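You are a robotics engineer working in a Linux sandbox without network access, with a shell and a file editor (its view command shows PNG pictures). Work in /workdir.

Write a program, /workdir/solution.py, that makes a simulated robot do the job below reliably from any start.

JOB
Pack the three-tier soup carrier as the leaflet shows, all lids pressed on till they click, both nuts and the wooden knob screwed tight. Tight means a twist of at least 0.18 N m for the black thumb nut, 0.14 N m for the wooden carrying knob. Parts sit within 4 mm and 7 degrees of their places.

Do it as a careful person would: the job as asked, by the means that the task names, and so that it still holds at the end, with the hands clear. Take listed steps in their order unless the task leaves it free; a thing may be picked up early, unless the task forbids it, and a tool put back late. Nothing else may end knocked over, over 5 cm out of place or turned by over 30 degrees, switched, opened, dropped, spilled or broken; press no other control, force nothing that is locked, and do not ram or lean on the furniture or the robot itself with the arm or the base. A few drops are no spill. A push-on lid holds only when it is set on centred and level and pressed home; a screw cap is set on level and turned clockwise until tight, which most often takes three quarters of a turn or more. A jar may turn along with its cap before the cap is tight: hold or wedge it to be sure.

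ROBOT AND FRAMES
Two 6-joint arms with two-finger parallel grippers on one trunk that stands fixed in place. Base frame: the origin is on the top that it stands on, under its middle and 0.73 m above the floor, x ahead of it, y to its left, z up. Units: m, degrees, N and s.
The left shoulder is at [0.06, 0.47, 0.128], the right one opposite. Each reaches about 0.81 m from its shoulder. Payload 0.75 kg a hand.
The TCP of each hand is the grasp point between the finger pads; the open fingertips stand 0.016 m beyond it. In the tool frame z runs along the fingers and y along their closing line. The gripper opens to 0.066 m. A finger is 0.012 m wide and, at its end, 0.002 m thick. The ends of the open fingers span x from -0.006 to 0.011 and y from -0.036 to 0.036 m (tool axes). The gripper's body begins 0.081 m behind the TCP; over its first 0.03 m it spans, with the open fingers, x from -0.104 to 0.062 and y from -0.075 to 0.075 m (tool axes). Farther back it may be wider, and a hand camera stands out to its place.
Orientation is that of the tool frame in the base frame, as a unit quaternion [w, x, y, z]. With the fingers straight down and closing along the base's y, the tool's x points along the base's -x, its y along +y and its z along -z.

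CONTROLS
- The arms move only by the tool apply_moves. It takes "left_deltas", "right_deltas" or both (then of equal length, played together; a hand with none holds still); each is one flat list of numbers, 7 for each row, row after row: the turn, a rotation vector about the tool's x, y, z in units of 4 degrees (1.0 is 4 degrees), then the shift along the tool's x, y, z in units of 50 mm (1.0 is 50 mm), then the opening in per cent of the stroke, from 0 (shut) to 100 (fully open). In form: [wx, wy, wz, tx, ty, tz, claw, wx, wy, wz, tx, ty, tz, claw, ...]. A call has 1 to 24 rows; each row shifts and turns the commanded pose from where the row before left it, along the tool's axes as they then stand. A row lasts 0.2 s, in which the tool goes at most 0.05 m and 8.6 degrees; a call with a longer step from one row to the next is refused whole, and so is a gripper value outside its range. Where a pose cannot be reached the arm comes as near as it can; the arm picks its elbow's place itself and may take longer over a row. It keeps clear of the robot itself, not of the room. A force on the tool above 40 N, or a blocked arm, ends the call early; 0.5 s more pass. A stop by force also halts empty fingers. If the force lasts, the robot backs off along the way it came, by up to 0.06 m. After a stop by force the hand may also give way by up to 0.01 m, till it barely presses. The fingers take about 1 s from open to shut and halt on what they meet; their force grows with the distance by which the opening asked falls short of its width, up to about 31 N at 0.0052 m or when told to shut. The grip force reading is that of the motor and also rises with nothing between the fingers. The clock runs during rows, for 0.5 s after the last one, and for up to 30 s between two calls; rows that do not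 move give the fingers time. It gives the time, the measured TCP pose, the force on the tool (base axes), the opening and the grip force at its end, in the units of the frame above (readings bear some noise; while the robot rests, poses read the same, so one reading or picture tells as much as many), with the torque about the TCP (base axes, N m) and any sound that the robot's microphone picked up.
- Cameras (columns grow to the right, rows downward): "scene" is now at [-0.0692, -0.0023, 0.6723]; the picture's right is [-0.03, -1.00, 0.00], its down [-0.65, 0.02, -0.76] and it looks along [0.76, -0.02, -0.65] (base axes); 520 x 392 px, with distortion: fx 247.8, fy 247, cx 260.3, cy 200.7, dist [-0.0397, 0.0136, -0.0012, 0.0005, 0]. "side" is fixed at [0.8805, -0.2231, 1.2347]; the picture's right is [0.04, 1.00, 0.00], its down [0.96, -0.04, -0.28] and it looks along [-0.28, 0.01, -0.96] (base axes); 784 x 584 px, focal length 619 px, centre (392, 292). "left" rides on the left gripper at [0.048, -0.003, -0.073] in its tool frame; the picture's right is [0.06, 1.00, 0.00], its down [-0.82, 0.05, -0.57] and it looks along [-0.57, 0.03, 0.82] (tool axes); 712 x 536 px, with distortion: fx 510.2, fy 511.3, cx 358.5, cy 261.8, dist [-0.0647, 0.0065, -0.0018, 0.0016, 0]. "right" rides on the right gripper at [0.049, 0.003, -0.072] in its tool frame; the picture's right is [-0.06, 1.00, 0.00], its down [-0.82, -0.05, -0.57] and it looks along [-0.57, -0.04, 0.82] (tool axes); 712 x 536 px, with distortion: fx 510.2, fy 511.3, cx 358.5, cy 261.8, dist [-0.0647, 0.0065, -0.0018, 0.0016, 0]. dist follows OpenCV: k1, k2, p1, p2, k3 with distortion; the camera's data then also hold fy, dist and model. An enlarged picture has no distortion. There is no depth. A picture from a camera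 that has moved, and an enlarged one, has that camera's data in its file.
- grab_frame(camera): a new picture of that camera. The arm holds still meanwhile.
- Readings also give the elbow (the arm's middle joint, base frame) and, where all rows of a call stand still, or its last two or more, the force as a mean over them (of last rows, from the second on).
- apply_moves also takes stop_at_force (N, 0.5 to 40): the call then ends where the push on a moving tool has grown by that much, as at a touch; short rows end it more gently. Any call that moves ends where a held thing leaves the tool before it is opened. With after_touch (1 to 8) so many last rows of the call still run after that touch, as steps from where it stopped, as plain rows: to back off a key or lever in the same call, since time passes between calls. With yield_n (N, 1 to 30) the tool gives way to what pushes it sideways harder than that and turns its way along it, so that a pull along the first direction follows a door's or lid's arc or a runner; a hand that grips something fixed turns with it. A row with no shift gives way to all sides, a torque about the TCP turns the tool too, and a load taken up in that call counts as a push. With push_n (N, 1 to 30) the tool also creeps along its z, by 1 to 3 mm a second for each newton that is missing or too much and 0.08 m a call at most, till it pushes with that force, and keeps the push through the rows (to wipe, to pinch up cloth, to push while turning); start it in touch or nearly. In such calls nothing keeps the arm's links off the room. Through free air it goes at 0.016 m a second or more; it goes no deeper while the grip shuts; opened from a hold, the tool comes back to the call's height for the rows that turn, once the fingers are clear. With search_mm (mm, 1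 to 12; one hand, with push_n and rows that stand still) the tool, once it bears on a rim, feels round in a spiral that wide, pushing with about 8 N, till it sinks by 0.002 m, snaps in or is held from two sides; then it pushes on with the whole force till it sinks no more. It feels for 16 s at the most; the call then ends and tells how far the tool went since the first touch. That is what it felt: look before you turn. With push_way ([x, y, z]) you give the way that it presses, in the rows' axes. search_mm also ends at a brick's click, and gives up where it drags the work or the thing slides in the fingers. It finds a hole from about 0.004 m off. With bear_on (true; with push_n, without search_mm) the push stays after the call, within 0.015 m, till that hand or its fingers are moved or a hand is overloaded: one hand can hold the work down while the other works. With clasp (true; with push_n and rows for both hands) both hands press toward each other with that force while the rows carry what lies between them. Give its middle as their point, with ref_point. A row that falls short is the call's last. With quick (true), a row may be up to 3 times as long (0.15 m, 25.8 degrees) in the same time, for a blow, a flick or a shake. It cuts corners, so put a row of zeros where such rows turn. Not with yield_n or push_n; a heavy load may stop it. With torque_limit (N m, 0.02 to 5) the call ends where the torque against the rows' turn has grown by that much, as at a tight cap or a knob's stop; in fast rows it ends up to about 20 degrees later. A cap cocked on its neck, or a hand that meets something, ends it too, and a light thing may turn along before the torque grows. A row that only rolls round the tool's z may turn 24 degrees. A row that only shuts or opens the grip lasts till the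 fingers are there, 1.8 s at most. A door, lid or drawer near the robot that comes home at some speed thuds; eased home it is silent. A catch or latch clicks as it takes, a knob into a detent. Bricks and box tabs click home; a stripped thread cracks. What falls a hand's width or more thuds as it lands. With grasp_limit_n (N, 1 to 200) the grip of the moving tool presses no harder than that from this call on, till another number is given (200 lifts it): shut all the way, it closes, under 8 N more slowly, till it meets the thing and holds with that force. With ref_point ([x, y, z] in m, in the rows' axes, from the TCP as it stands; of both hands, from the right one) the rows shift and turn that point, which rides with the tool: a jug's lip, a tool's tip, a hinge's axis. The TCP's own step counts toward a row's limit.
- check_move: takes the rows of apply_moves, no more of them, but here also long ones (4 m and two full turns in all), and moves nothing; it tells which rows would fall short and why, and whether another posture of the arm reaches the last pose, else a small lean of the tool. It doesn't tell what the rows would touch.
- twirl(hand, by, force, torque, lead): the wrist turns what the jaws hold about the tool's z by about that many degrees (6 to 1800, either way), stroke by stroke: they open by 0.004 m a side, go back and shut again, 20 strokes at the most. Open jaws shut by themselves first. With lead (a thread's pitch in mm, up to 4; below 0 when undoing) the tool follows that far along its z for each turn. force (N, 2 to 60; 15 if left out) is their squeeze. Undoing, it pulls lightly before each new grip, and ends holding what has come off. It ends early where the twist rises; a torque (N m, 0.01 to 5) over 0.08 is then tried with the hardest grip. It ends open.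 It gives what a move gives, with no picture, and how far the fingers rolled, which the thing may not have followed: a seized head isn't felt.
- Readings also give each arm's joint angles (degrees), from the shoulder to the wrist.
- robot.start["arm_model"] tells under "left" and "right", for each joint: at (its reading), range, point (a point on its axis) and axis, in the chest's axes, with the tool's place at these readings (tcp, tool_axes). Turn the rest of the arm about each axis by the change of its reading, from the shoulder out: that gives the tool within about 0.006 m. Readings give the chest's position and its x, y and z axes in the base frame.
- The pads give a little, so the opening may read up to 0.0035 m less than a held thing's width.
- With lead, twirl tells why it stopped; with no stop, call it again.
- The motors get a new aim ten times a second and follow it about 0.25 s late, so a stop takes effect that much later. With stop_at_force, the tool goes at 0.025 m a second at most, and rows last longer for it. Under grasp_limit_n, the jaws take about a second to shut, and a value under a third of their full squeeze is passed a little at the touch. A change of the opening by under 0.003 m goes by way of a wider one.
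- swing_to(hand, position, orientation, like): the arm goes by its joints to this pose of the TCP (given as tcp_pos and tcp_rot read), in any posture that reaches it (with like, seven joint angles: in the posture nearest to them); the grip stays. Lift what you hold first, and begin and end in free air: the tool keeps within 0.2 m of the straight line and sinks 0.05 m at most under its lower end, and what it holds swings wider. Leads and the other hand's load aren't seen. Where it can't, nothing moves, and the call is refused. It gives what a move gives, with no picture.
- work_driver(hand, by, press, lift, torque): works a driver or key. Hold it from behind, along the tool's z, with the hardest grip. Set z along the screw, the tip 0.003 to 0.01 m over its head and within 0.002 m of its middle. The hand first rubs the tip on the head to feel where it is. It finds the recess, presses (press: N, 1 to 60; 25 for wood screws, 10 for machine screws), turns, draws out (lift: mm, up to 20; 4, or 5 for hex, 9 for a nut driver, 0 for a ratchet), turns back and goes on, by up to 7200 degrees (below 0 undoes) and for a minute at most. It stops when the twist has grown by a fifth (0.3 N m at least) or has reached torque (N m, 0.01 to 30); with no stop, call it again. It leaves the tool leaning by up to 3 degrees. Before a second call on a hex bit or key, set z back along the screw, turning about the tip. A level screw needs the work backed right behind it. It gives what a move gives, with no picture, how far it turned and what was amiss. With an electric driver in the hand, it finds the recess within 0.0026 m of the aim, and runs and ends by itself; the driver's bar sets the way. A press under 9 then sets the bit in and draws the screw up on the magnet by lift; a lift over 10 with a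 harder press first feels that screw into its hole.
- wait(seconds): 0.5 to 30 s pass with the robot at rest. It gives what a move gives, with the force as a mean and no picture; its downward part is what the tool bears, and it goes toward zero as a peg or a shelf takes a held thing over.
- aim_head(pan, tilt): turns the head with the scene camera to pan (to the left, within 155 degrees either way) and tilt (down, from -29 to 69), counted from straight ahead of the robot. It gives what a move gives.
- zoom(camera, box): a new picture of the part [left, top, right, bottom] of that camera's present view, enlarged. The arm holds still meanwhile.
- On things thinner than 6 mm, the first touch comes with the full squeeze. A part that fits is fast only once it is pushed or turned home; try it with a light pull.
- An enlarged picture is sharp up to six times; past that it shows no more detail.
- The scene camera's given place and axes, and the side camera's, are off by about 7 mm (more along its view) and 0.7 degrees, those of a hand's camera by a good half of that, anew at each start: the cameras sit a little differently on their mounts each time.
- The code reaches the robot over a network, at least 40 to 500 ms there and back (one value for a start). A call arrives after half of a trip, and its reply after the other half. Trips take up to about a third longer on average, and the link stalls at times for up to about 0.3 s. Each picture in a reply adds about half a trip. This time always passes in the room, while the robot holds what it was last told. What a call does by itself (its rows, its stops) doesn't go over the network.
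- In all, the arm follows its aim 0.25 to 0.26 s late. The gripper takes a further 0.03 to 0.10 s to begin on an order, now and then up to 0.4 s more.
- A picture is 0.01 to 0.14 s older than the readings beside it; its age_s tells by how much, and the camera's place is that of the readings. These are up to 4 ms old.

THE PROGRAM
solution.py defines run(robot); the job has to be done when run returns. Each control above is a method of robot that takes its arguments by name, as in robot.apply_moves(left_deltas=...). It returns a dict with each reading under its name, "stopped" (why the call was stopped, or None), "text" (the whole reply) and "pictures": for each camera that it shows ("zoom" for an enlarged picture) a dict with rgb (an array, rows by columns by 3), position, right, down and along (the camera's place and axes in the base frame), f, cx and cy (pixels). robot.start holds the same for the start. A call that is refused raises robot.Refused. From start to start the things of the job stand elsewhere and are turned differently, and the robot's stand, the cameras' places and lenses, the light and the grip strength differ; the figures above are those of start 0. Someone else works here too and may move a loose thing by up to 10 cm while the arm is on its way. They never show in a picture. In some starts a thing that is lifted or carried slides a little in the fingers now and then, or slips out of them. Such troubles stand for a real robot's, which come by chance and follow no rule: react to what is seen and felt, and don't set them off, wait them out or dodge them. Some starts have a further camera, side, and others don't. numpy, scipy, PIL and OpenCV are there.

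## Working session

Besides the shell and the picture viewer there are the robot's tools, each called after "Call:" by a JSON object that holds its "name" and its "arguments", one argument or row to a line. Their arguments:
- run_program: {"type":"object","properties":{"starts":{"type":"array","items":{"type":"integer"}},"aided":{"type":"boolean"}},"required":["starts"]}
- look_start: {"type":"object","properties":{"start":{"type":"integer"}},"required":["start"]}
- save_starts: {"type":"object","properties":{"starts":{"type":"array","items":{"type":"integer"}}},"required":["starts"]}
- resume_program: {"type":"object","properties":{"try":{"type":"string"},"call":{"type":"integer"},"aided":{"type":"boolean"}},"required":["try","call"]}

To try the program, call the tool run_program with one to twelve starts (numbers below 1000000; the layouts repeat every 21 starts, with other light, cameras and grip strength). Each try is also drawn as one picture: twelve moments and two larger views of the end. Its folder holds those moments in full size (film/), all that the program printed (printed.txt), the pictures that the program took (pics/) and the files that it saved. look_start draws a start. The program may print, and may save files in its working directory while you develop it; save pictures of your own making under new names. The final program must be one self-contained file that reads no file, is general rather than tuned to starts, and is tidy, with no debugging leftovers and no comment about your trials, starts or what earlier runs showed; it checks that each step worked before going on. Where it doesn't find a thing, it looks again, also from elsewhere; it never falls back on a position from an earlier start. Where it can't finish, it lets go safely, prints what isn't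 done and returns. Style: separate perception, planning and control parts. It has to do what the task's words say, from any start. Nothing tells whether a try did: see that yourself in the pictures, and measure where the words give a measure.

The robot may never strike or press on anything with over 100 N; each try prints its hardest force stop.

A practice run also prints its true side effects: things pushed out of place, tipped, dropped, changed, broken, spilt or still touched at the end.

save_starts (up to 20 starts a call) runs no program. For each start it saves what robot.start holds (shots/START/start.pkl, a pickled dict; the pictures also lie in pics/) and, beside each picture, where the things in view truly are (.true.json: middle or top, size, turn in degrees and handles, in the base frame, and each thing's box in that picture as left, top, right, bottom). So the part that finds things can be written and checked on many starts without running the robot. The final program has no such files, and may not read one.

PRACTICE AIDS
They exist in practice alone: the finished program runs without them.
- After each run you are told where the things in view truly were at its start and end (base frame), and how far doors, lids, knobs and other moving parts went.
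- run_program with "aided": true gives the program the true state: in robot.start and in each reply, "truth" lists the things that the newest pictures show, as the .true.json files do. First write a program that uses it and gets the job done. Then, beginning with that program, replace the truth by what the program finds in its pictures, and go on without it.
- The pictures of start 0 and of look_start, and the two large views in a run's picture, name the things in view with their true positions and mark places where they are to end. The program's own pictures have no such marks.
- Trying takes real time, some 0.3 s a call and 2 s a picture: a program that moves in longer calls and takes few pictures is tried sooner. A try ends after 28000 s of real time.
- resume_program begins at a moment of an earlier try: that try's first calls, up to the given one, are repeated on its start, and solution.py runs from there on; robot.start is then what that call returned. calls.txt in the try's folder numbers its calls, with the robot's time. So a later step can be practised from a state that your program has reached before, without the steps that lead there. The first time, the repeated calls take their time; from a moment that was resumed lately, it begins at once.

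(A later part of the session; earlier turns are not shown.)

```bash
cd /workdir; cat src/h_grips.py
```

```text
from g_paths import *

# =============================================================================
# Planning: grips, and how to bring a thing to its place
# =============================================================================

PAD = np.array([2, 0, 8]) * MM
SPREAD_TO_TAKE, SPREAD_TO_LEAVE, SPREAD_TO_TWIST = 12 * MM, 5 * MM, 18 * MM
FREE = 12 * MM
SIGHT = rot_y(-23 * DEG) @ UP
MOVE_COST, DROP_COST = 2.0, 0.2 / MM
PITCHES = (-20, -10, 0, 10, 20, 30, 38, 45, 50, 54, 57, 60)
STEEP_PITCHES = (10, 20, 26, 32, 38, 44, 50)

# tool: the tool's pose in the thing's frame. width: what is between the pads.
# slouch: the tilt with which the thing is let fall flat, where the hand would else meet the table.
Grip = collections.namedtuple("Grip", "tool width cost slouch")
# One end of a move: the tool's pose there, and the height from which it comes straight down.
End = collections.namedtuple("End", "cost tool rise")
NO_END = End(np.inf, None, 0.0)


def grips_at(spot, yaws, width, pitches=PITCHES, cost=0.0):
    """Grips, leaning by the pitches toward the yaws, whose fingertips come down to a spot (millimetres, degrees)."""
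    grips = []
    for yaw, pitch in itertools.product(yaws, pitches):
        axes = rot_z(yaw * DEG) @ rot_y(np.pi - pitch * DEG)
        tips = (FINGER_CORNERS[:4] - PAD) @ axes[2]
        tool = make_pose(np.multiply(spot, MM) - axes @ PAD - UP * tips.min(), axes)
        grips.append(Grip(tool, width * MM, cost + ((pitch - 10) / 60) ** 2, (pitch - 50) * DEG * (60 < pitch < 90)))
    return grips


WALL_GRIPS = [grip for bearing in range(45, 136, 15) for grip in grips_at(
    rot_z(bearing * DEG) @ [58.7, 0, 33.5], (bearing - 90, bearing + 90), 2.5, (0, 15, 30, 40, 50), ((bearing - 90) / 70) ** 2)]
GRIPS = {
    BLUE_TIN: WALL_GRIPS, GREEN_TIN: WALL_GRIPS, RED_TIN: WALL_GRIPS,
    ROLL: grips_at((0, 0, 7), [0], 38.8, (-15, 15, *PITCHES, 70, 80)) + grips_at((0, 0, 15), [0], 38, cost=2.0),
    POT: grips_at((0, 0, 13), [0], 42, (*PITCHES, 65, 72)) + grips_at((0, 0, 20.5), [0], 42, STEEP_PITCHES, 1.0),
    POT_LID: grips_at((0, 0, 3), [0], 48.8, (*PITCHES, 67, 74, 81))
    + grips_at((0, 0, 6.5), [0], 48.8, STEEP_PITCHES, 1.2) + grips_at((0, 0, 10), [0], 48.8, STEEP_PITCHES, 5.0),
    PHIAL: grips_at((0, 0, 26), [0], 19.2) + grips_at((0, 0, 30), [0], 19.2, STEEP_PITCHES, 1.0)
    + grips_at((0, 0, 13), [0], 18, (45, 52, 58), 0.1) + grips_at((-6.3, 0, 11), [0], 18, (38, 45, 52, 58), 0.6)
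    + grips_at((-2.5, 0, 12), [0], 18, [90]) + grips_at((-6.5, 0, 22), [0], 19, (110, 122, 135)),
    STEEL_LID: grips_at((0, 0, 10), [0], 27.6),
    NUT: grips_at((0, 0, 4), [0], 29, (*PITCHES, 67, 74, 81, 88)) + grips_at((0, 0, 10), [0], 29, STEEP_PITCHES, 4.0),
    KNOB: grips_at((0, 0, 13), [0], 37.6, (*PITCHES, 65)),
    YOKE: [grip for x, z in ((0, 0), (22, -2), (-22, -2), (12, 1.2), (-12, 1.2))
           for grip in grips_at((x, 0, z), (0, 180), 24, PITCHES[2::1 + (z > 0)], max(z, 0))],
    SPOON: grips_at((0, 0, 130), (0, 180), 4.4) + grips_at((0, 0, 88), (0, 180), 3, (60, 70))
    + grips_at((0, 0, 117), (90, 270), 32, cost=1.0)}


def twisting_grips(height, depth, width):
    """Grips whose axis of roll meets a round thing's axis at a height, and at a depth beyond the TCP (millimetres)."""
    return [Grip(make_pose(UP * (height + 4 * np.sin(pitch)) * MM, rot_y(np.pi - pitch)) @ make_pose(-UP * depth * MM),
                 width * MM, pitch / (8 * DEG), 0) for pitch in np.arange(0, 43, 3) * DEG]


# Lids are pressed with the shut fingertips; nuts and the knob are turned by the wrist.
FASTENING_GRIPS = {NUT: twisting_grips(11, 11, 29), KNOB: twisting_grips(21, 6, 37.6),
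                   **{kind: grips_at((-2, 0, kind.height / MM + 4), [0], 0, PITCHES[2:]) for kind in (POT_LID, STEEL_LID)}}


def likenesses(kind, pose, slouch=0.0):
    """The poses in which a thing looks as it does in this one, each tipped by slouch."""
    if kind.period:
        turns = np.arange(0, 2 * np.pi - 0.01, kind.period)
    else:
        turns = np.arange(0, 360, 15) * DEG + np.arctan2(pose[2, 1], pose[2, 0]) * (tilt_of(pose) > 10 * DEG)
    lift = UP * kind.foot * np.sin(slouch)
    return [pose @ make_pose(lift, rot_z(turn) @ rot_y(slouch)) for turn in turns]


def nearest_likeness(kind, pose, near):
    turn = yaw_of(inverse(pose) @ near)
    return pose @ make_pose(axes=rot_z(turn - wrap(turn, kind.period) if kind.period else turn))


def awkwardness(q):
    """The cost of a posture: high near the joints' limits, and with the wrist wound up."""
    if q is None:
        return np.inf
    slack = np.minimum(q - JOINT_LOW, JOINT_HIGH - q)
    return 2.5 * np.exp(-slack / (8 * DEG)).sum() + 0.15 * q[3] ** 2 + 0.04 * q[5] ** 2


def tightness(fingers, ground, palm):
    """The cost of the hand's clearances. A graze is a last resort."""
    if fingers < -0.6 * MM or ground < 0.2 * MM or palm < 0.8 * MM:
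        return np.inf
    grazing = fingers < 0.2 * MM or ground < 0.7 * MM or palm < 2 * MM
    return 3 * (np.exp(-fingers / (2.5 * MM)) + np.exp(-ground / MM) + np.exp(-palm / (5 * MM))) + 5 * grazing


def free_rise(room, kind, pose):
    """How far a thing has to be lifted to be clear of all others."""
    skin = apply(pose, kind.skin[::2])
    rises = np.arange(0.02, 0.2, 0.006)
    return next((rise for rise in rises if room.tree.query(skin + rise * UP, distance_upper_bound=FREE)[0].min() > 0.8 * FREE), rises[-1])


def come_down(room, tool, opening, least_rise, worst):
    """The end at a tool pose, unless it costs more than worst."""
    cost, step = 0.0, least_rise / np.ceil(least_rise / 0.02)
    for rise in np.arange(0, least_rise + 0.12, step):
        raised = shifted(tool, rise * UP)
        q = room.arm.joints(raised)
        if q is None:
            return End(cost + 0.5, tool, rise - step) if rise > least_rise + MM else NO_END
        fingers, ground, palm = room.around_hand(raised, opening)
        palm = min(palm, room.around_links(q))
        cost = max(cost, awkwardness(q) + tightness(fingers, ground, palm))
        if cost >= worst:
            return NO_END
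        if rise > least_rise - MM and min(fingers, ground, palm) > FREE:
            break
    return End(cost, tool, rise)


def best_end(room, poses, grip, spread, least_rise):
    """The best way for the room's arm to have a thing at one of the poses, with that grip."""
    best = NO_END
    options = [(awkwardness(room.arm.joints(pose @ grip.tool)), pose @ grip.tool) for pose in poses]
    for least, tool in sorted(options, key=rank):
        if least < best.cost:
            best = min(best, come_down(room, tool, grip.width + spread, least_rise, best.cost), key=rank)
    return best


class Stop:
    """A pose at which a thing is taken or left, with the best end there for each arm and grip."""

    def __init__(self, rooms, kind, pose, spread=SPREAD_TO_TAKE, rest=False):
        self.pose, self.spread = pose, spread
        poses, rise = likenesses(kind, pose), free_rise(rooms[0], kind, pose)
        self.ends = [best_end(room, likenesses(kind, pose, grip.slouch) if rest and grip.slouch else poses, grip, spread, rise)
                     for room in rooms for grip in GRIPS[kind]]
        self.costs = np.array([end.cost for end in self.ends]) + [grip.cost / 2 for _ in rooms for grip in GRIPS[kind]]

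    def to(self, other):
        """The cost of one move from here to another stop."""
        return np.min(self.costs + other.costs) + MOVE_COST

    def by_a_rest_to(self, other):
        """About what it costs at the least to get to another stop with a change of grip on the way."""
        return self.costs.min() + other.costs.min() + 2.5 * MOVE_COST


def rooms_without(world, thing, further=()):
    return [Room(world, arm, thing, False, further) for arm in world.arms.values()]


def first_stop(world, thing):
    """The stop at which a thing is taken, with the fingers less wide apart if there is no room otherwise."""
    rooms = rooms_without(world, thing)
    stop = Stop(rooms, thing.kind, thing.pose)
    if stop.costs.min() > 5:
        narrow = Stop(rooms, thing.kind, thing.pose, SPREAD_TO_LEAVE)
        narrow.costs += 1.5
        stop = min(stop, narrow, key=lambda option: option.costs.min())
    np.add.at(stop.costs, thing.grips_tried, 0.6)
    return stop


def last_stop(rooms, seat):
    """The stop at which a part is let go at its seat, no higher above it than need be."""
    best = (np.inf, None)
    for drop in seat.drops:
        if best[0] > 2 + DROP_COST * drop:
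            stop = Stop(rooms, seat.kind, shifted(seat.pose, drop * UP), SPREAD_TO_LEAVE)
            best = min((stop.costs.min() + DROP_COST * drop, stop), best, key=rank)
    return best[1]


def resting_places(world, thing, room):
    """A few level poses with free space around them: near one arm, near the other, and between them."""
    kind = thing.kind
    if kind is SPOON:
        return [holder.pose for holder in world.of(HOLDER)]
    spots = grid([0.2, -0.5], [0.64, 0.5], 0.015)
    space = cKDTree(room.points[room.points[:, 2] < 0.2, :2]).query(spots)[0] - kind.radius
    gaps = world.off_board(spots)
    level = (gaps < -max(kind.foot, 0.4 * kind.radius) - 0.004) | (gaps > kind.radius + 0.008)
    spots, space, gaps = (values[level & (space > 0.01)] for values in (spots, space, gaps))
    spans = np.array([norm(spots - arm.chain.shoulder[:2]) for arm in world.arms.values()]).T
    costs = 4 * np.exp(-space / 0.02) + 2 * norm(spots - thing.middle[:2]) + 30 * np.maximum(0.36 - spans.min(1), 0)
    reaches = [pair[::way] for pair in ((0.52, 2), (0.57, 0.72), (0.62, 0.72), (0.59, 0.62), (0.66, 0.7)) for way in (1, -1)]
    chosen = {np.argmin(costs + 60 * np.maximum(spans - reach, 0).sum(1)) for reach in reaches if len(spots)}
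    stances = [rot_z(turn) for turn in np.arange(0, kind.period or 1, 60 * DEG)]
    if kind is PHIAL and tilt_of(thing.pose) > 45 * DEG:
        stances += [rot_z(turn * DEG) @ rot_x(np.pi / 2) for turn in (-35, 35)]
    return [make_pose([*spots[i], BOARD_TOP * (gaps[i] < 0) - (kind.surface @ axes[2]).min()], axes) for i in chosen for axes in stances]


# One move of a thing, with the cost of all that bring it to its goal, and whether it is the last of them.
Move = collections.namedtuple("Move", "cost thing way arm grip take spread goal leave last")


def plan_move(world, thing, finish, reserved=()):
    """The first of the moves that bring a thing to its last stop; with reserved points, one to a rest clear of them."""
    start = first_stop(world, thing)
    rooms = rooms_without(world, thing, reserved)
    left = {} if reserved else {finish: 0.0}
    if reserved or thing.kind is not SPOON and start.to(finish) > start.by_a_rest_to(finish):
        rests = [Stop(rooms, thing.kind, pose, rest=True) for pose in resting_places(world, thing, rooms[0])]
        left.update({rest: min(rest.to(finish), 100 if reserved else np.inf, *(rest.to(other) + other.to(finish) for other in rests))
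                     for rest in rests})
    cost, stop = min(((start.to(stop) + left[stop], stop) for stop in left), key=rank, default=(np.inf, None))
    if cost == np.inf:
        raise Unable(f"no hand can {'take' if start.costs.min() == np.inf else 'place'} the {thing.name}")
    way = np.argmin(start.costs + stop.costs)
    room, grip = list(itertools.product(rooms, GRIPS[thing.kind]))[way]
    return Move(cost, thing, way, room.arm, grip, start.ends[way], start.spread, stop.pose, stop.ends[way], stop is finish)


def hindrance(world, thing):
    """The small thing nearby without which a thing that is hard to take would be much easier to take, or None."""
    cost = min(first_stop(world, thing).costs.min(), 50)
    for other in sorted(world.known(), key=lambda other: norm(other.middle - thing.middle))[1:] if cost > 7 else ():
        if other.kind in SMALL_KINDS and not other.parent and norm(other.middle - thing.middle) < 0.16:
            cleared = copy.deepcopy(world)
            cleared.things[world.things.index(other)].lose()
            if first_stop(cleared, cleared.things[world.things.index(thing)]).costs.min() + first_stop(world, other).costs.min() + 3 < cost:
                return other
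    return None


def plan_end(world, arm, thing, poses, grip, spread):
    """The best end at one of the poses, as things stand now."""
    room = Room(world, arm, thing)
    return best_end(room, poses, grip, spread, free_rise(room, thing.kind, poses[0]))


def plan_leave(world, move):
    """The end at which the held thing comes to its move's goal, as it now lies in the hand."""
    thing, grip = move.thing, move.grip._replace(tool=inverse(move.thing.relative))
    end = plan_end(world, move.arm, thing, likenesses(thing.kind, move.goal, 0 if move.last else grip.slouch), grip, SPREAD_TO_LEAVE)
    if end is not NO_END:
        return end
    if np.any(np.abs(difference(grip.tool, move.grip.tool)) > sigmas(5, 5, 8, 8) * (2 if thing.kind is SPOON else 1)):
        raise Unable(f"the {thing.name} lies askew in the hand")
    return move.leave._replace(tool=move.leave.tool @ inverse(move.grip.tool) @ grip.tool)


def plan_rest(world, arm, thing, grip):
    """The best end at which a held thing can be put down."""
    grip = grip._replace(tool=inverse(thing.relative))
    return min([NO_END, *(plan_end(world, arm, thing, likenesses(thing.kind, pose, grip.slouch), grip, SPREAD_TO_LEAVE)
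                          for pose in resting_places(world, thing, Room(world, arm, thing)))], key=rank)


def best_fastening(world, kind, pose):
    """The cost, arm, grip and end with which a part at a pose is best pressed or turned home."""
    best = (np.inf, None, None, NO_END)
    for grip, room in itertools.product(FASTENING_GRIPS[kind], rooms_without(world, None)):
        if grip.cost < best[0]:
            end = best_end(room, likenesses(kind, pose), grip, SPREAD_TO_TWIST * bool(grip.width), 0.012)
            best = min(best, (end.cost + grip.cost, room.arm, grip, end), key=rank)
    return best


def stroke_range(room, tool, opening, most_slant):
    """How far the open hand can roll back and on from a tool pose, with the fingers' closing line about level."""
    ends = []
    for way in (-1, 1):
        for angle in way * np.arange(10, 161, 5) * DEG:
            q = room.arm.joints(rolled := tool @ make_pose(axes=rot_z(angle)))
            if q is None or abs(q[5]) > 160 * DEG or abs(rolled[2, 1]) > most_slant or room.around_hand(rolled, opening)[2] < 8 * MM:
                break
        ends.append(angle - way * 5 * DEG)
    return ends


def sights(world, arm, thing, middle, points, distances, turnings):
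    """Yields clear tool poses from which the hand's camera faces a middle, each after the share of points that is hidden."""
    room = Room(world, arm)
    others = [*world.solids(but=thing), *(solid for other in world.arms.values() if other is not arm for solid in other.solids())]
    for distance, axes in itertools.product(distances, turnings):
        eye = middle - axes @ SIGHT * distance
        pose = make_pose(eye - axes @ CAMERA_IN_TOOL, axes)
        q = arm.joints(pose)
        if awkwardness(q) < 2 and room.clearance(q, FULL_OPENING, None) > TRAVEL_MARGIN:
            yield np.any([shape.hides(place, eye, points) for shape, place in others], 0).mean(), pose


def plainest_first(options, most_hidden):
    """Yields the poses of sights: those with little hidden in their order, then the others."""
    poorer = []
    for hidden, pose in options:
        if hidden < most_hidden:
            yield pose
        else:
            poorer.append((hidden, pose))
    yield from (pose for _, pose in sorted(poorer, key=rank))


def facing(arm, spot, leans, turns):
    """Tool axes that lean toward a spot from the arm's side (degrees)."""
    outward = np.arctan2(*(spot - arm.chain.shoulder)[1::-1])
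    return [rot_z(outward + turn * DEG) @ rot_y(np.pi - lean * DEG) for lean in leans for turn in turns]


def viewpoints(world, arm, thing, tool):
    """Tool poses from which the hand's camera shows a thing, at first those turned about as the given one."""
    middle, points = (thing.middle + apply(tool, PAD)) / 2, apply(thing.pose, thing.kind.surface[::5])
    distances = np.array([1, 1.3, 1.7, 2.2]) * (0.12 + thing.kind.shape.radius)
    alike = [tool[:3, :3] @ rot_y(max(np.arcsin(-tool[2, 0]) - most * DEG, 0)) for most in (15, 30, 45)]
    options = (option for turnings in (alike, facing(arm, middle, (15, 32, 50, 65), (0, 50, -50)))
               for option in sights(world, arm, thing, middle, points, distances, turnings))
    return plainest_first(options, 0.6 if thing.parent or thing.kind is FRAME else 0.3)


def watchpoints(world, arm, thing):
    """Tool poses from which an idle hand's camera shows, from the side, the foot of what the other hand holds."""
    foot = thing.pose[:3, 3]
    turnings = facing(arm, foot, (50, 35, 20), (0, 20, -20, 40, -40, 60, -60, 80, -80))
    return plainest_first(sights(world, arm, thing, thing.middle, foot + ring(12, 3, 12), (0.26, 0.33, 0.4), turnings), 0.1)


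# -----------------------------------------------------------------------------
# The places in the carrier
# -----------------------------------------------------------------------------

class Place:
    """A pose that is fixed to a thing, with the play that a part has there (millimetres)."""

    def __init__(self, base, position, play):
        self.base, self.relative, self.play = base, make_pose(np.multiply(position, MM)), play * MM

    @property
    def pose(self):
        return self.base.pose @ self.relative


class Seat(Place):
    """Where a part belongs.

    On its way down, it meets an edge at each gate, the last of them depth above the seat.
    It is let go at one of the drops, and stands proud by so much until it is pressed or screwed home.
    """

    def __init__(self, kind, base, position, depth, play, gates=(), drops=(), proud=0):
        super().__init__(base, position, play)
        self.kind, self.drops, self.proud = kind, np.multiply(drops or [proud], MM), proud * MM
        self.gates = [*gates, Place(base, np.add(position, UP * depth), play)]
        self.part, self.tolerance = None, 2.8 * MM

    def holds_part(self, proud=0.0):
        """Tells whether the part is believed to be in its seat, or at the most so far above."""
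        if not self.part or not self.part.found or self.part.parent is not self.base:
            return False
        right = nearest_likeness(self.kind, self.pose, self.part.pose)
        miss = difference(self.part.pose, right)
        heights = (apply(self.part.pose, self.kind.surface) - apply(right, self.kind.surface))[:, 2]
        return norm(miss[:2]) < self.tolerance and heights.max() < proud + (4.5 * MM if proud else self.tolerance) and norm(miss[3:]) < (12 if proud else 6) * DEG


def spoon_seat(base, position):
    return Seat(SPOON, base, position, 34, 1.3, drops=(4, 12, 20))


def leaflet_seats(frame):
    """Yields the seats in the leaflet's order; each must have its part before the next is drawn."""
    rods = [Place(frame, (0, 0, 150), 4.5), Place(frame, (0, 0, 133), 2.2)]
    yield (blue := Seat(BLUE_TIN, frame, (0, 0, 8), 0, 2.2, rods))
    for x, y in itertools.product((24, -24), repeat=2):
        yield Seat(ROLL, blue.part, (x, y, 4), 20, 2.5, drops=(11, 16, 22, 30))
    yield (green := Seat(GREEN_TIN, blue.part, (0, 0, 46), 4.2, 1.2, rods))
    pots = [Seat(POT, green.part, (x, 0, 4), 6.1, 1.5, drops=(0, 3, 8)) for x in (28, -28)]
    yield from pots
    for pot in pots:
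        yield Seat(POT_LID, pot.part, (0, 0, 17), 12, 1.2, drops=(3, 5.5), proud=1.5)
    for y in (39, -39):
        yield Seat(PHIAL, green.part, (0, y, 4), 12, 1.8, drops=(0, 4, 8))
    yield (red := Seat(RED_TIN, green.part, (0, 0, 46), 4.2, 1.2, rods))
    yield Seat(STEEL_LID, red.part, (0, 0, 46), 4.2, 1.4, proud=2)
    yield (yoke := Seat(YOKE, frame, (0, 0, 171), 16, 1.3))
    for x in (ROD_X, -ROD_X):
        yield Seat(NUT, frame, (x, 0, 175.2), 12, 1.2, proud=5.5)
    yield spoon_seat(frame, (0, SOCKET_Y, 8))
    yield Seat(KNOB, yoke.part, (0, 0, 4.2), 13, 1.2, proud=5.5)


# -----------------------------------------------------------------------------
# Where the frame is to stand while it is packed
# -----------------------------------------------------------------------------

ROD_RISE = 0.045
SMALL_KINDS = (POT_LID, POT, ROLL, KNOB, PHIAL, NUT)
ROD_GRIPS = [grips_at((x, 0, 143), np.arange(-150, 151, 15) + 180 * (x > 0), 10.4, (35, 45, 55)) for x in (ROD_X, -ROD_X)]


def stations(world):
    """Poses for the frame between the boards, as near an arm as the larger things allow, the most promising first."""
    larger = np.vstack([apply(thing.pose, thing.kind.skin) for thing in world.known()
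                        if thing.kind not in (FRAME, BOARD, *SMALL_KINDS)])
    spots = grid([0.3, -0.2], [0.62, 0.2], 0.003)
    spots = spots[np.minimum(cKDTree(larger[:, :2]).query(spots)[0] - 0.004, world.off_board(spots)) > FRAME.radius + 0.005]
    options = []
    for arm, turn in itertools.product(world.arms.values() if len(spots) else (), np.array([0, 30, -30, 55, -55]) * DEG):
        spot = spots[norm(spots - arm.chain.shoulder[:2]).argmin()]
        way, yaw = spot - arm.chain.shoulder[:2], yaw_of(world.of(FRAME)[0].pose) + turn
        askew = abs(np.cos(yaw - np.arctan2(way[1], way[0])))
        options.append((norm(way) - 0.03 * way[1] + 0.02 * abs(turn) + 0.03 * askew, make_pose([*spot, 0], rot_z(yaw))))
    return [pose for _, pose in sorted(options, key=rank)]


def loose(world, kind):
    """The things of a kind that are not in the carrier, the nearest to an arm first."""
    things = [thing for thing in world.of(kind) if thing.found and not thing.seated]
    return sorted(things, key=lambda thing: min(norm(thing.middle - arm.chain.shoulder) for arm in world.arms.values()))


class Rehearsal:
    """Packs the carrier in thought, with the frame at a station.

    early: the things that are easier to take before the frame is moved. late: those best taken right after that.
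    reserved: points of the packed carrier and of the frame's way.
    """

    def __init__(self, world, station):
        self.station, self.finishes, self.early, self.late = station, {}, [], []
        self.troubles = [plan_carry(world, world.of(FRAME)[0], station)[0] / 2]
        disc = np.vstack([ring(radius, 8, 60) for radius in np.linspace(20, FRAME.radius / MM, 4)])
        self.way = np.vstack([middle + disc for middle in np.linspace(world.of(FRAME)[0].pose[:3, 3], station[:3, 3], 8)])
        moved = copy.deepcopy(world)
        moved.of(FRAME)[0].relative = station
        packed = copy.deepcopy(moved)
        for seat in leaflet_seats(packed.of(FRAME)[0]):
            seat.part = part = [*loose(packed, seat.kind), *(thing for thing in packed.of(seat.kind) if not thing.found)][0]
            self.finishes[seat.kind] = finish = last_stop(rooms_without(packed, part), seat)
            self.troubles.append(finish.costs.min() + DROP_COST * (finish.pose[2, 3] - seat.pose[2, 3] - seat.drops[0]))
            if part.found:
                start = first_stop(packed, part)
                self.troubles.append(start.to(finish) - MOVE_COST if seat.kind is SPOON else start.costs.min())
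                number = packed.things.index(part)
                for moment, things in ((moved, self.late), (world, self.early)):
                    if seat.kind in SMALL_KINDS and self.troubles[-1] > 2.5:
                        cost = first_stop(moment, moment.things[number]).costs.min() + 0.7
                        things += [world.things[number]] * bool(cost < self.troubles[-1])
                        self.troubles[-1] = min(cost, self.troubles[-1])
            part.relative, part.parent, part.seated = seat.pose, None, True
            if seat.kind in (NUT, KNOB):
                self.troubles.append(best_fastening(packed, seat.kind, finish.pose)[0])
        self.reserved = [self.way, *(apply(thing.pose, thing.kind.skin) for thing in packed.of(FRAME, GREEN_TIN, RED_TIN))]
        self.cost = norm(np.minimum(self.troubles, 50)) if self.troubles[0] < np.inf else np.inf

    def in_the_way(self, thing):
        return cKDTree(self.way[:, :2]).query(apply(thing.pose, thing.kind.surface)[:, :2])[0].min() < 0.007


def plan_station(world):
    """The rehearsal at the first station from which packing is easy, or else at the best."""
    rehearsals = []
    for station in stations(world):
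        rehearsals.append(Rehearsal(world, station))
        best = min(rehearsals, key=lambda rehearsal: rehearsal.cost)
        if max(best.troubles) < 3 + 0.7 * len(rehearsals):
            break
    if not rehearsals:
        raise Unable("there is no room for the frame")
    return best


def apart(grips):
    """Tells whether two hands with these grips on the frame keep clear of each other, also as they come down."""
    skins = [np.vstack([apply(pose, HAND_SKINS[shape]) for shape, pose in hand_solids(grip.tool, 0.04)]) for grip in grips]
    tree = cKDTree(skins[0])
    return all(tree.query(skins[1] + way * ROD_RISE * UP, distance_upper_bound=0.03)[0].min() > 0.025 for way in (-1, 0, 1))


def plan_carry(world, frame, station):
    """For each arm, a grip on a rod that serves from where the frame is to the station; the cost of these comes first."""
    def options(room, grips):
        costs = [sum(best_end(room, [pose], grip, 0.02, ROD_RISE).cost for pose in (frame.pose, station)) for grip in grips]
        return [(cost + grip.cost, grip) for cost, grip in zip(costs, grips) if cost < np.inf]

    rooms = rooms_without(world, frame)
    pairs = [(one[0] + other[0], (one[1], other[1])) for way in (1, -1)
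             for one, other in itertools.product(*map(options, rooms, ROD_GRIPS[::way]))]
    cost, grips = next((pair for pair in sorted(pairs, key=rank) if apart(pair[1])), (np.inf, ()))
    return cost, {room.arm: grip for room, grip in zip(rooms, grips)}


def carrying_legs(grips, start, station):
    """The legs along which hands with these grips lift the frame, carry it and set it down."""
    stops = [start, shifted(start, 0.014 * UP), shifted(station, 0.014 * UP), shifted(station, -MM * UP)]
    legs = [{hand: follow(hand.arm, [changed(a, difference(b, a) * share) @ grip.tool for share in np.linspace(0, 1, 12)])
             for hand, grip in grips.items()} for a, b in zip(stops, stops[1:])]
    if any(path is None for paths in legs for path in paths.values()):
        raise Unable("the frame's way is out of reach")
    return legs
```

```bash
cd /workdir; cat src/l_job.py
```

```text
from k_skills import *

# =============================================================================
# The job
# =============================================================================

TRIES = 12


class Job:
    """Sets the frame where the hands can work in it, and packs it step by step."""

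    def __init__(self, robot):
        self.worker = Worker(robot)
        self.world = self.worker.world
        self.frame = self.world.of(FRAME)[0]
        self.plan, self.seats = None, []

    def persist(self, step, *arguments):
        """Repeats a step until it tells that it is done, recovering from mishaps on the way."""
        trouble = None
        for _ in range(TRIES):
            try:
                if trouble:
                    self.worker.recover()
                    trouble = None
                if step(*arguments):
                    return
            except Unable as mishap:
                trouble = mishap
        raise trouble or Unable("it does not come right")

    def set_aside(self, thing, *further):
        """Moves a thing to a rest that is clear of the frame's way and station, and of any further points."""
        move = plan_move(self.world, thing, self.plan.finishes[thing.kind], [*self.plan.reserved, *further])
        hand = self.worker.take(move)
        self.worker.put_down(hand, plan_leave(self.world, move))
        self.plan.late = [other for other in self.plan.late if other is not thing]
        return True

    def make_room_at(self, thing):
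        if other := hindrance(self.world, thing):
            self.set_aside(other, *(thing.middle + ring(radius, 0, 30) for radius in (40, 80, 120)))

    def move_frame(self):
        for thing in self.world.of(*SMALL_KINDS):
            if thing.found and self.plan.in_the_way(thing):
                self.persist(self.set_aside, thing)
        self.worker.carry(self.frame, self.plan.station)
        return True

    def choose_part(self, kind):
        """A loose part of a kind, if possible one that is easy to take."""
        if not loose(self.world, kind):
            self.worker.looker.seek(next(thing for thing in self.world.of(kind) if not thing.found))
        things = loose(self.world, kind)
        return next((thing for thing in things[:-1] if first_stop(self.world, thing).costs.min() < 5), things[-1])

    def bring(self, seat):
        """Makes one move of a part toward its seat."""
        thing = seat.part = seat.part if seat.part and seat.part.found else self.choose_part(seat.kind)
        self.make_room_at(thing)
        move = plan_move(self.world, thing, last_stop(rooms_without(self.world, thing), seat))
        drop = move.goal[2, 3] - seat.pose[2, 3]
        hand = self.worker.take(move)
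        end = plan_leave(self.world, move)
        if move.last:
            self.worker.insert(hand, end, seat, drop)
        else:
            self.worker.put_down(hand, end)

    def fill(self, seat, clicks):
        """Does the next thing that a seat needs; tells whether it needs no more."""
        clicked = seat.kind in (POT_LID, STEEL_LID) and self.worker.driver.clicks > clicks
        if clicked or not seat.proud and seat.holds_part():
            return True
        if not seat.holds_part(seat.proud):
            if seat.part and seat.part.parent is seat.base:
                seat.tolerance = min(seat.tolerance + 0.4 * MM, 3.8 * MM)
            self.bring(seat)
        elif seat.kind in (NUT, KNOB):
            return self.worker.screw(seat)
        else:
            self.worker.press(seat)
        return False

    def run(self):
        self.worker.looker.survey()
        self.mark('surveyed')
        self.go_on()

    def go_on(self):
        if not self.plan:
            self.plan = plan_station(self.world)
            for thing in self.plan.early:
                self.persist(self.set_aside, thing)
            self.persist(self.move_frame)
            for thing in self.plan.late:
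                self.persist(self.set_aside, thing)
            self.mark('carried')
        for number, seat in enumerate(leaflet_seats(self.frame)):
            if number < len(self.seats):
                seat.part = self.seats[number].part
                continue
            self.persist(self.fill, seat, self.worker.driver.clicks)
            self.world.note_seated(seat.part, seat.relative)
            self.seats.append(seat)
            self.mark('done')

    def mark(self, name):
        pass
```

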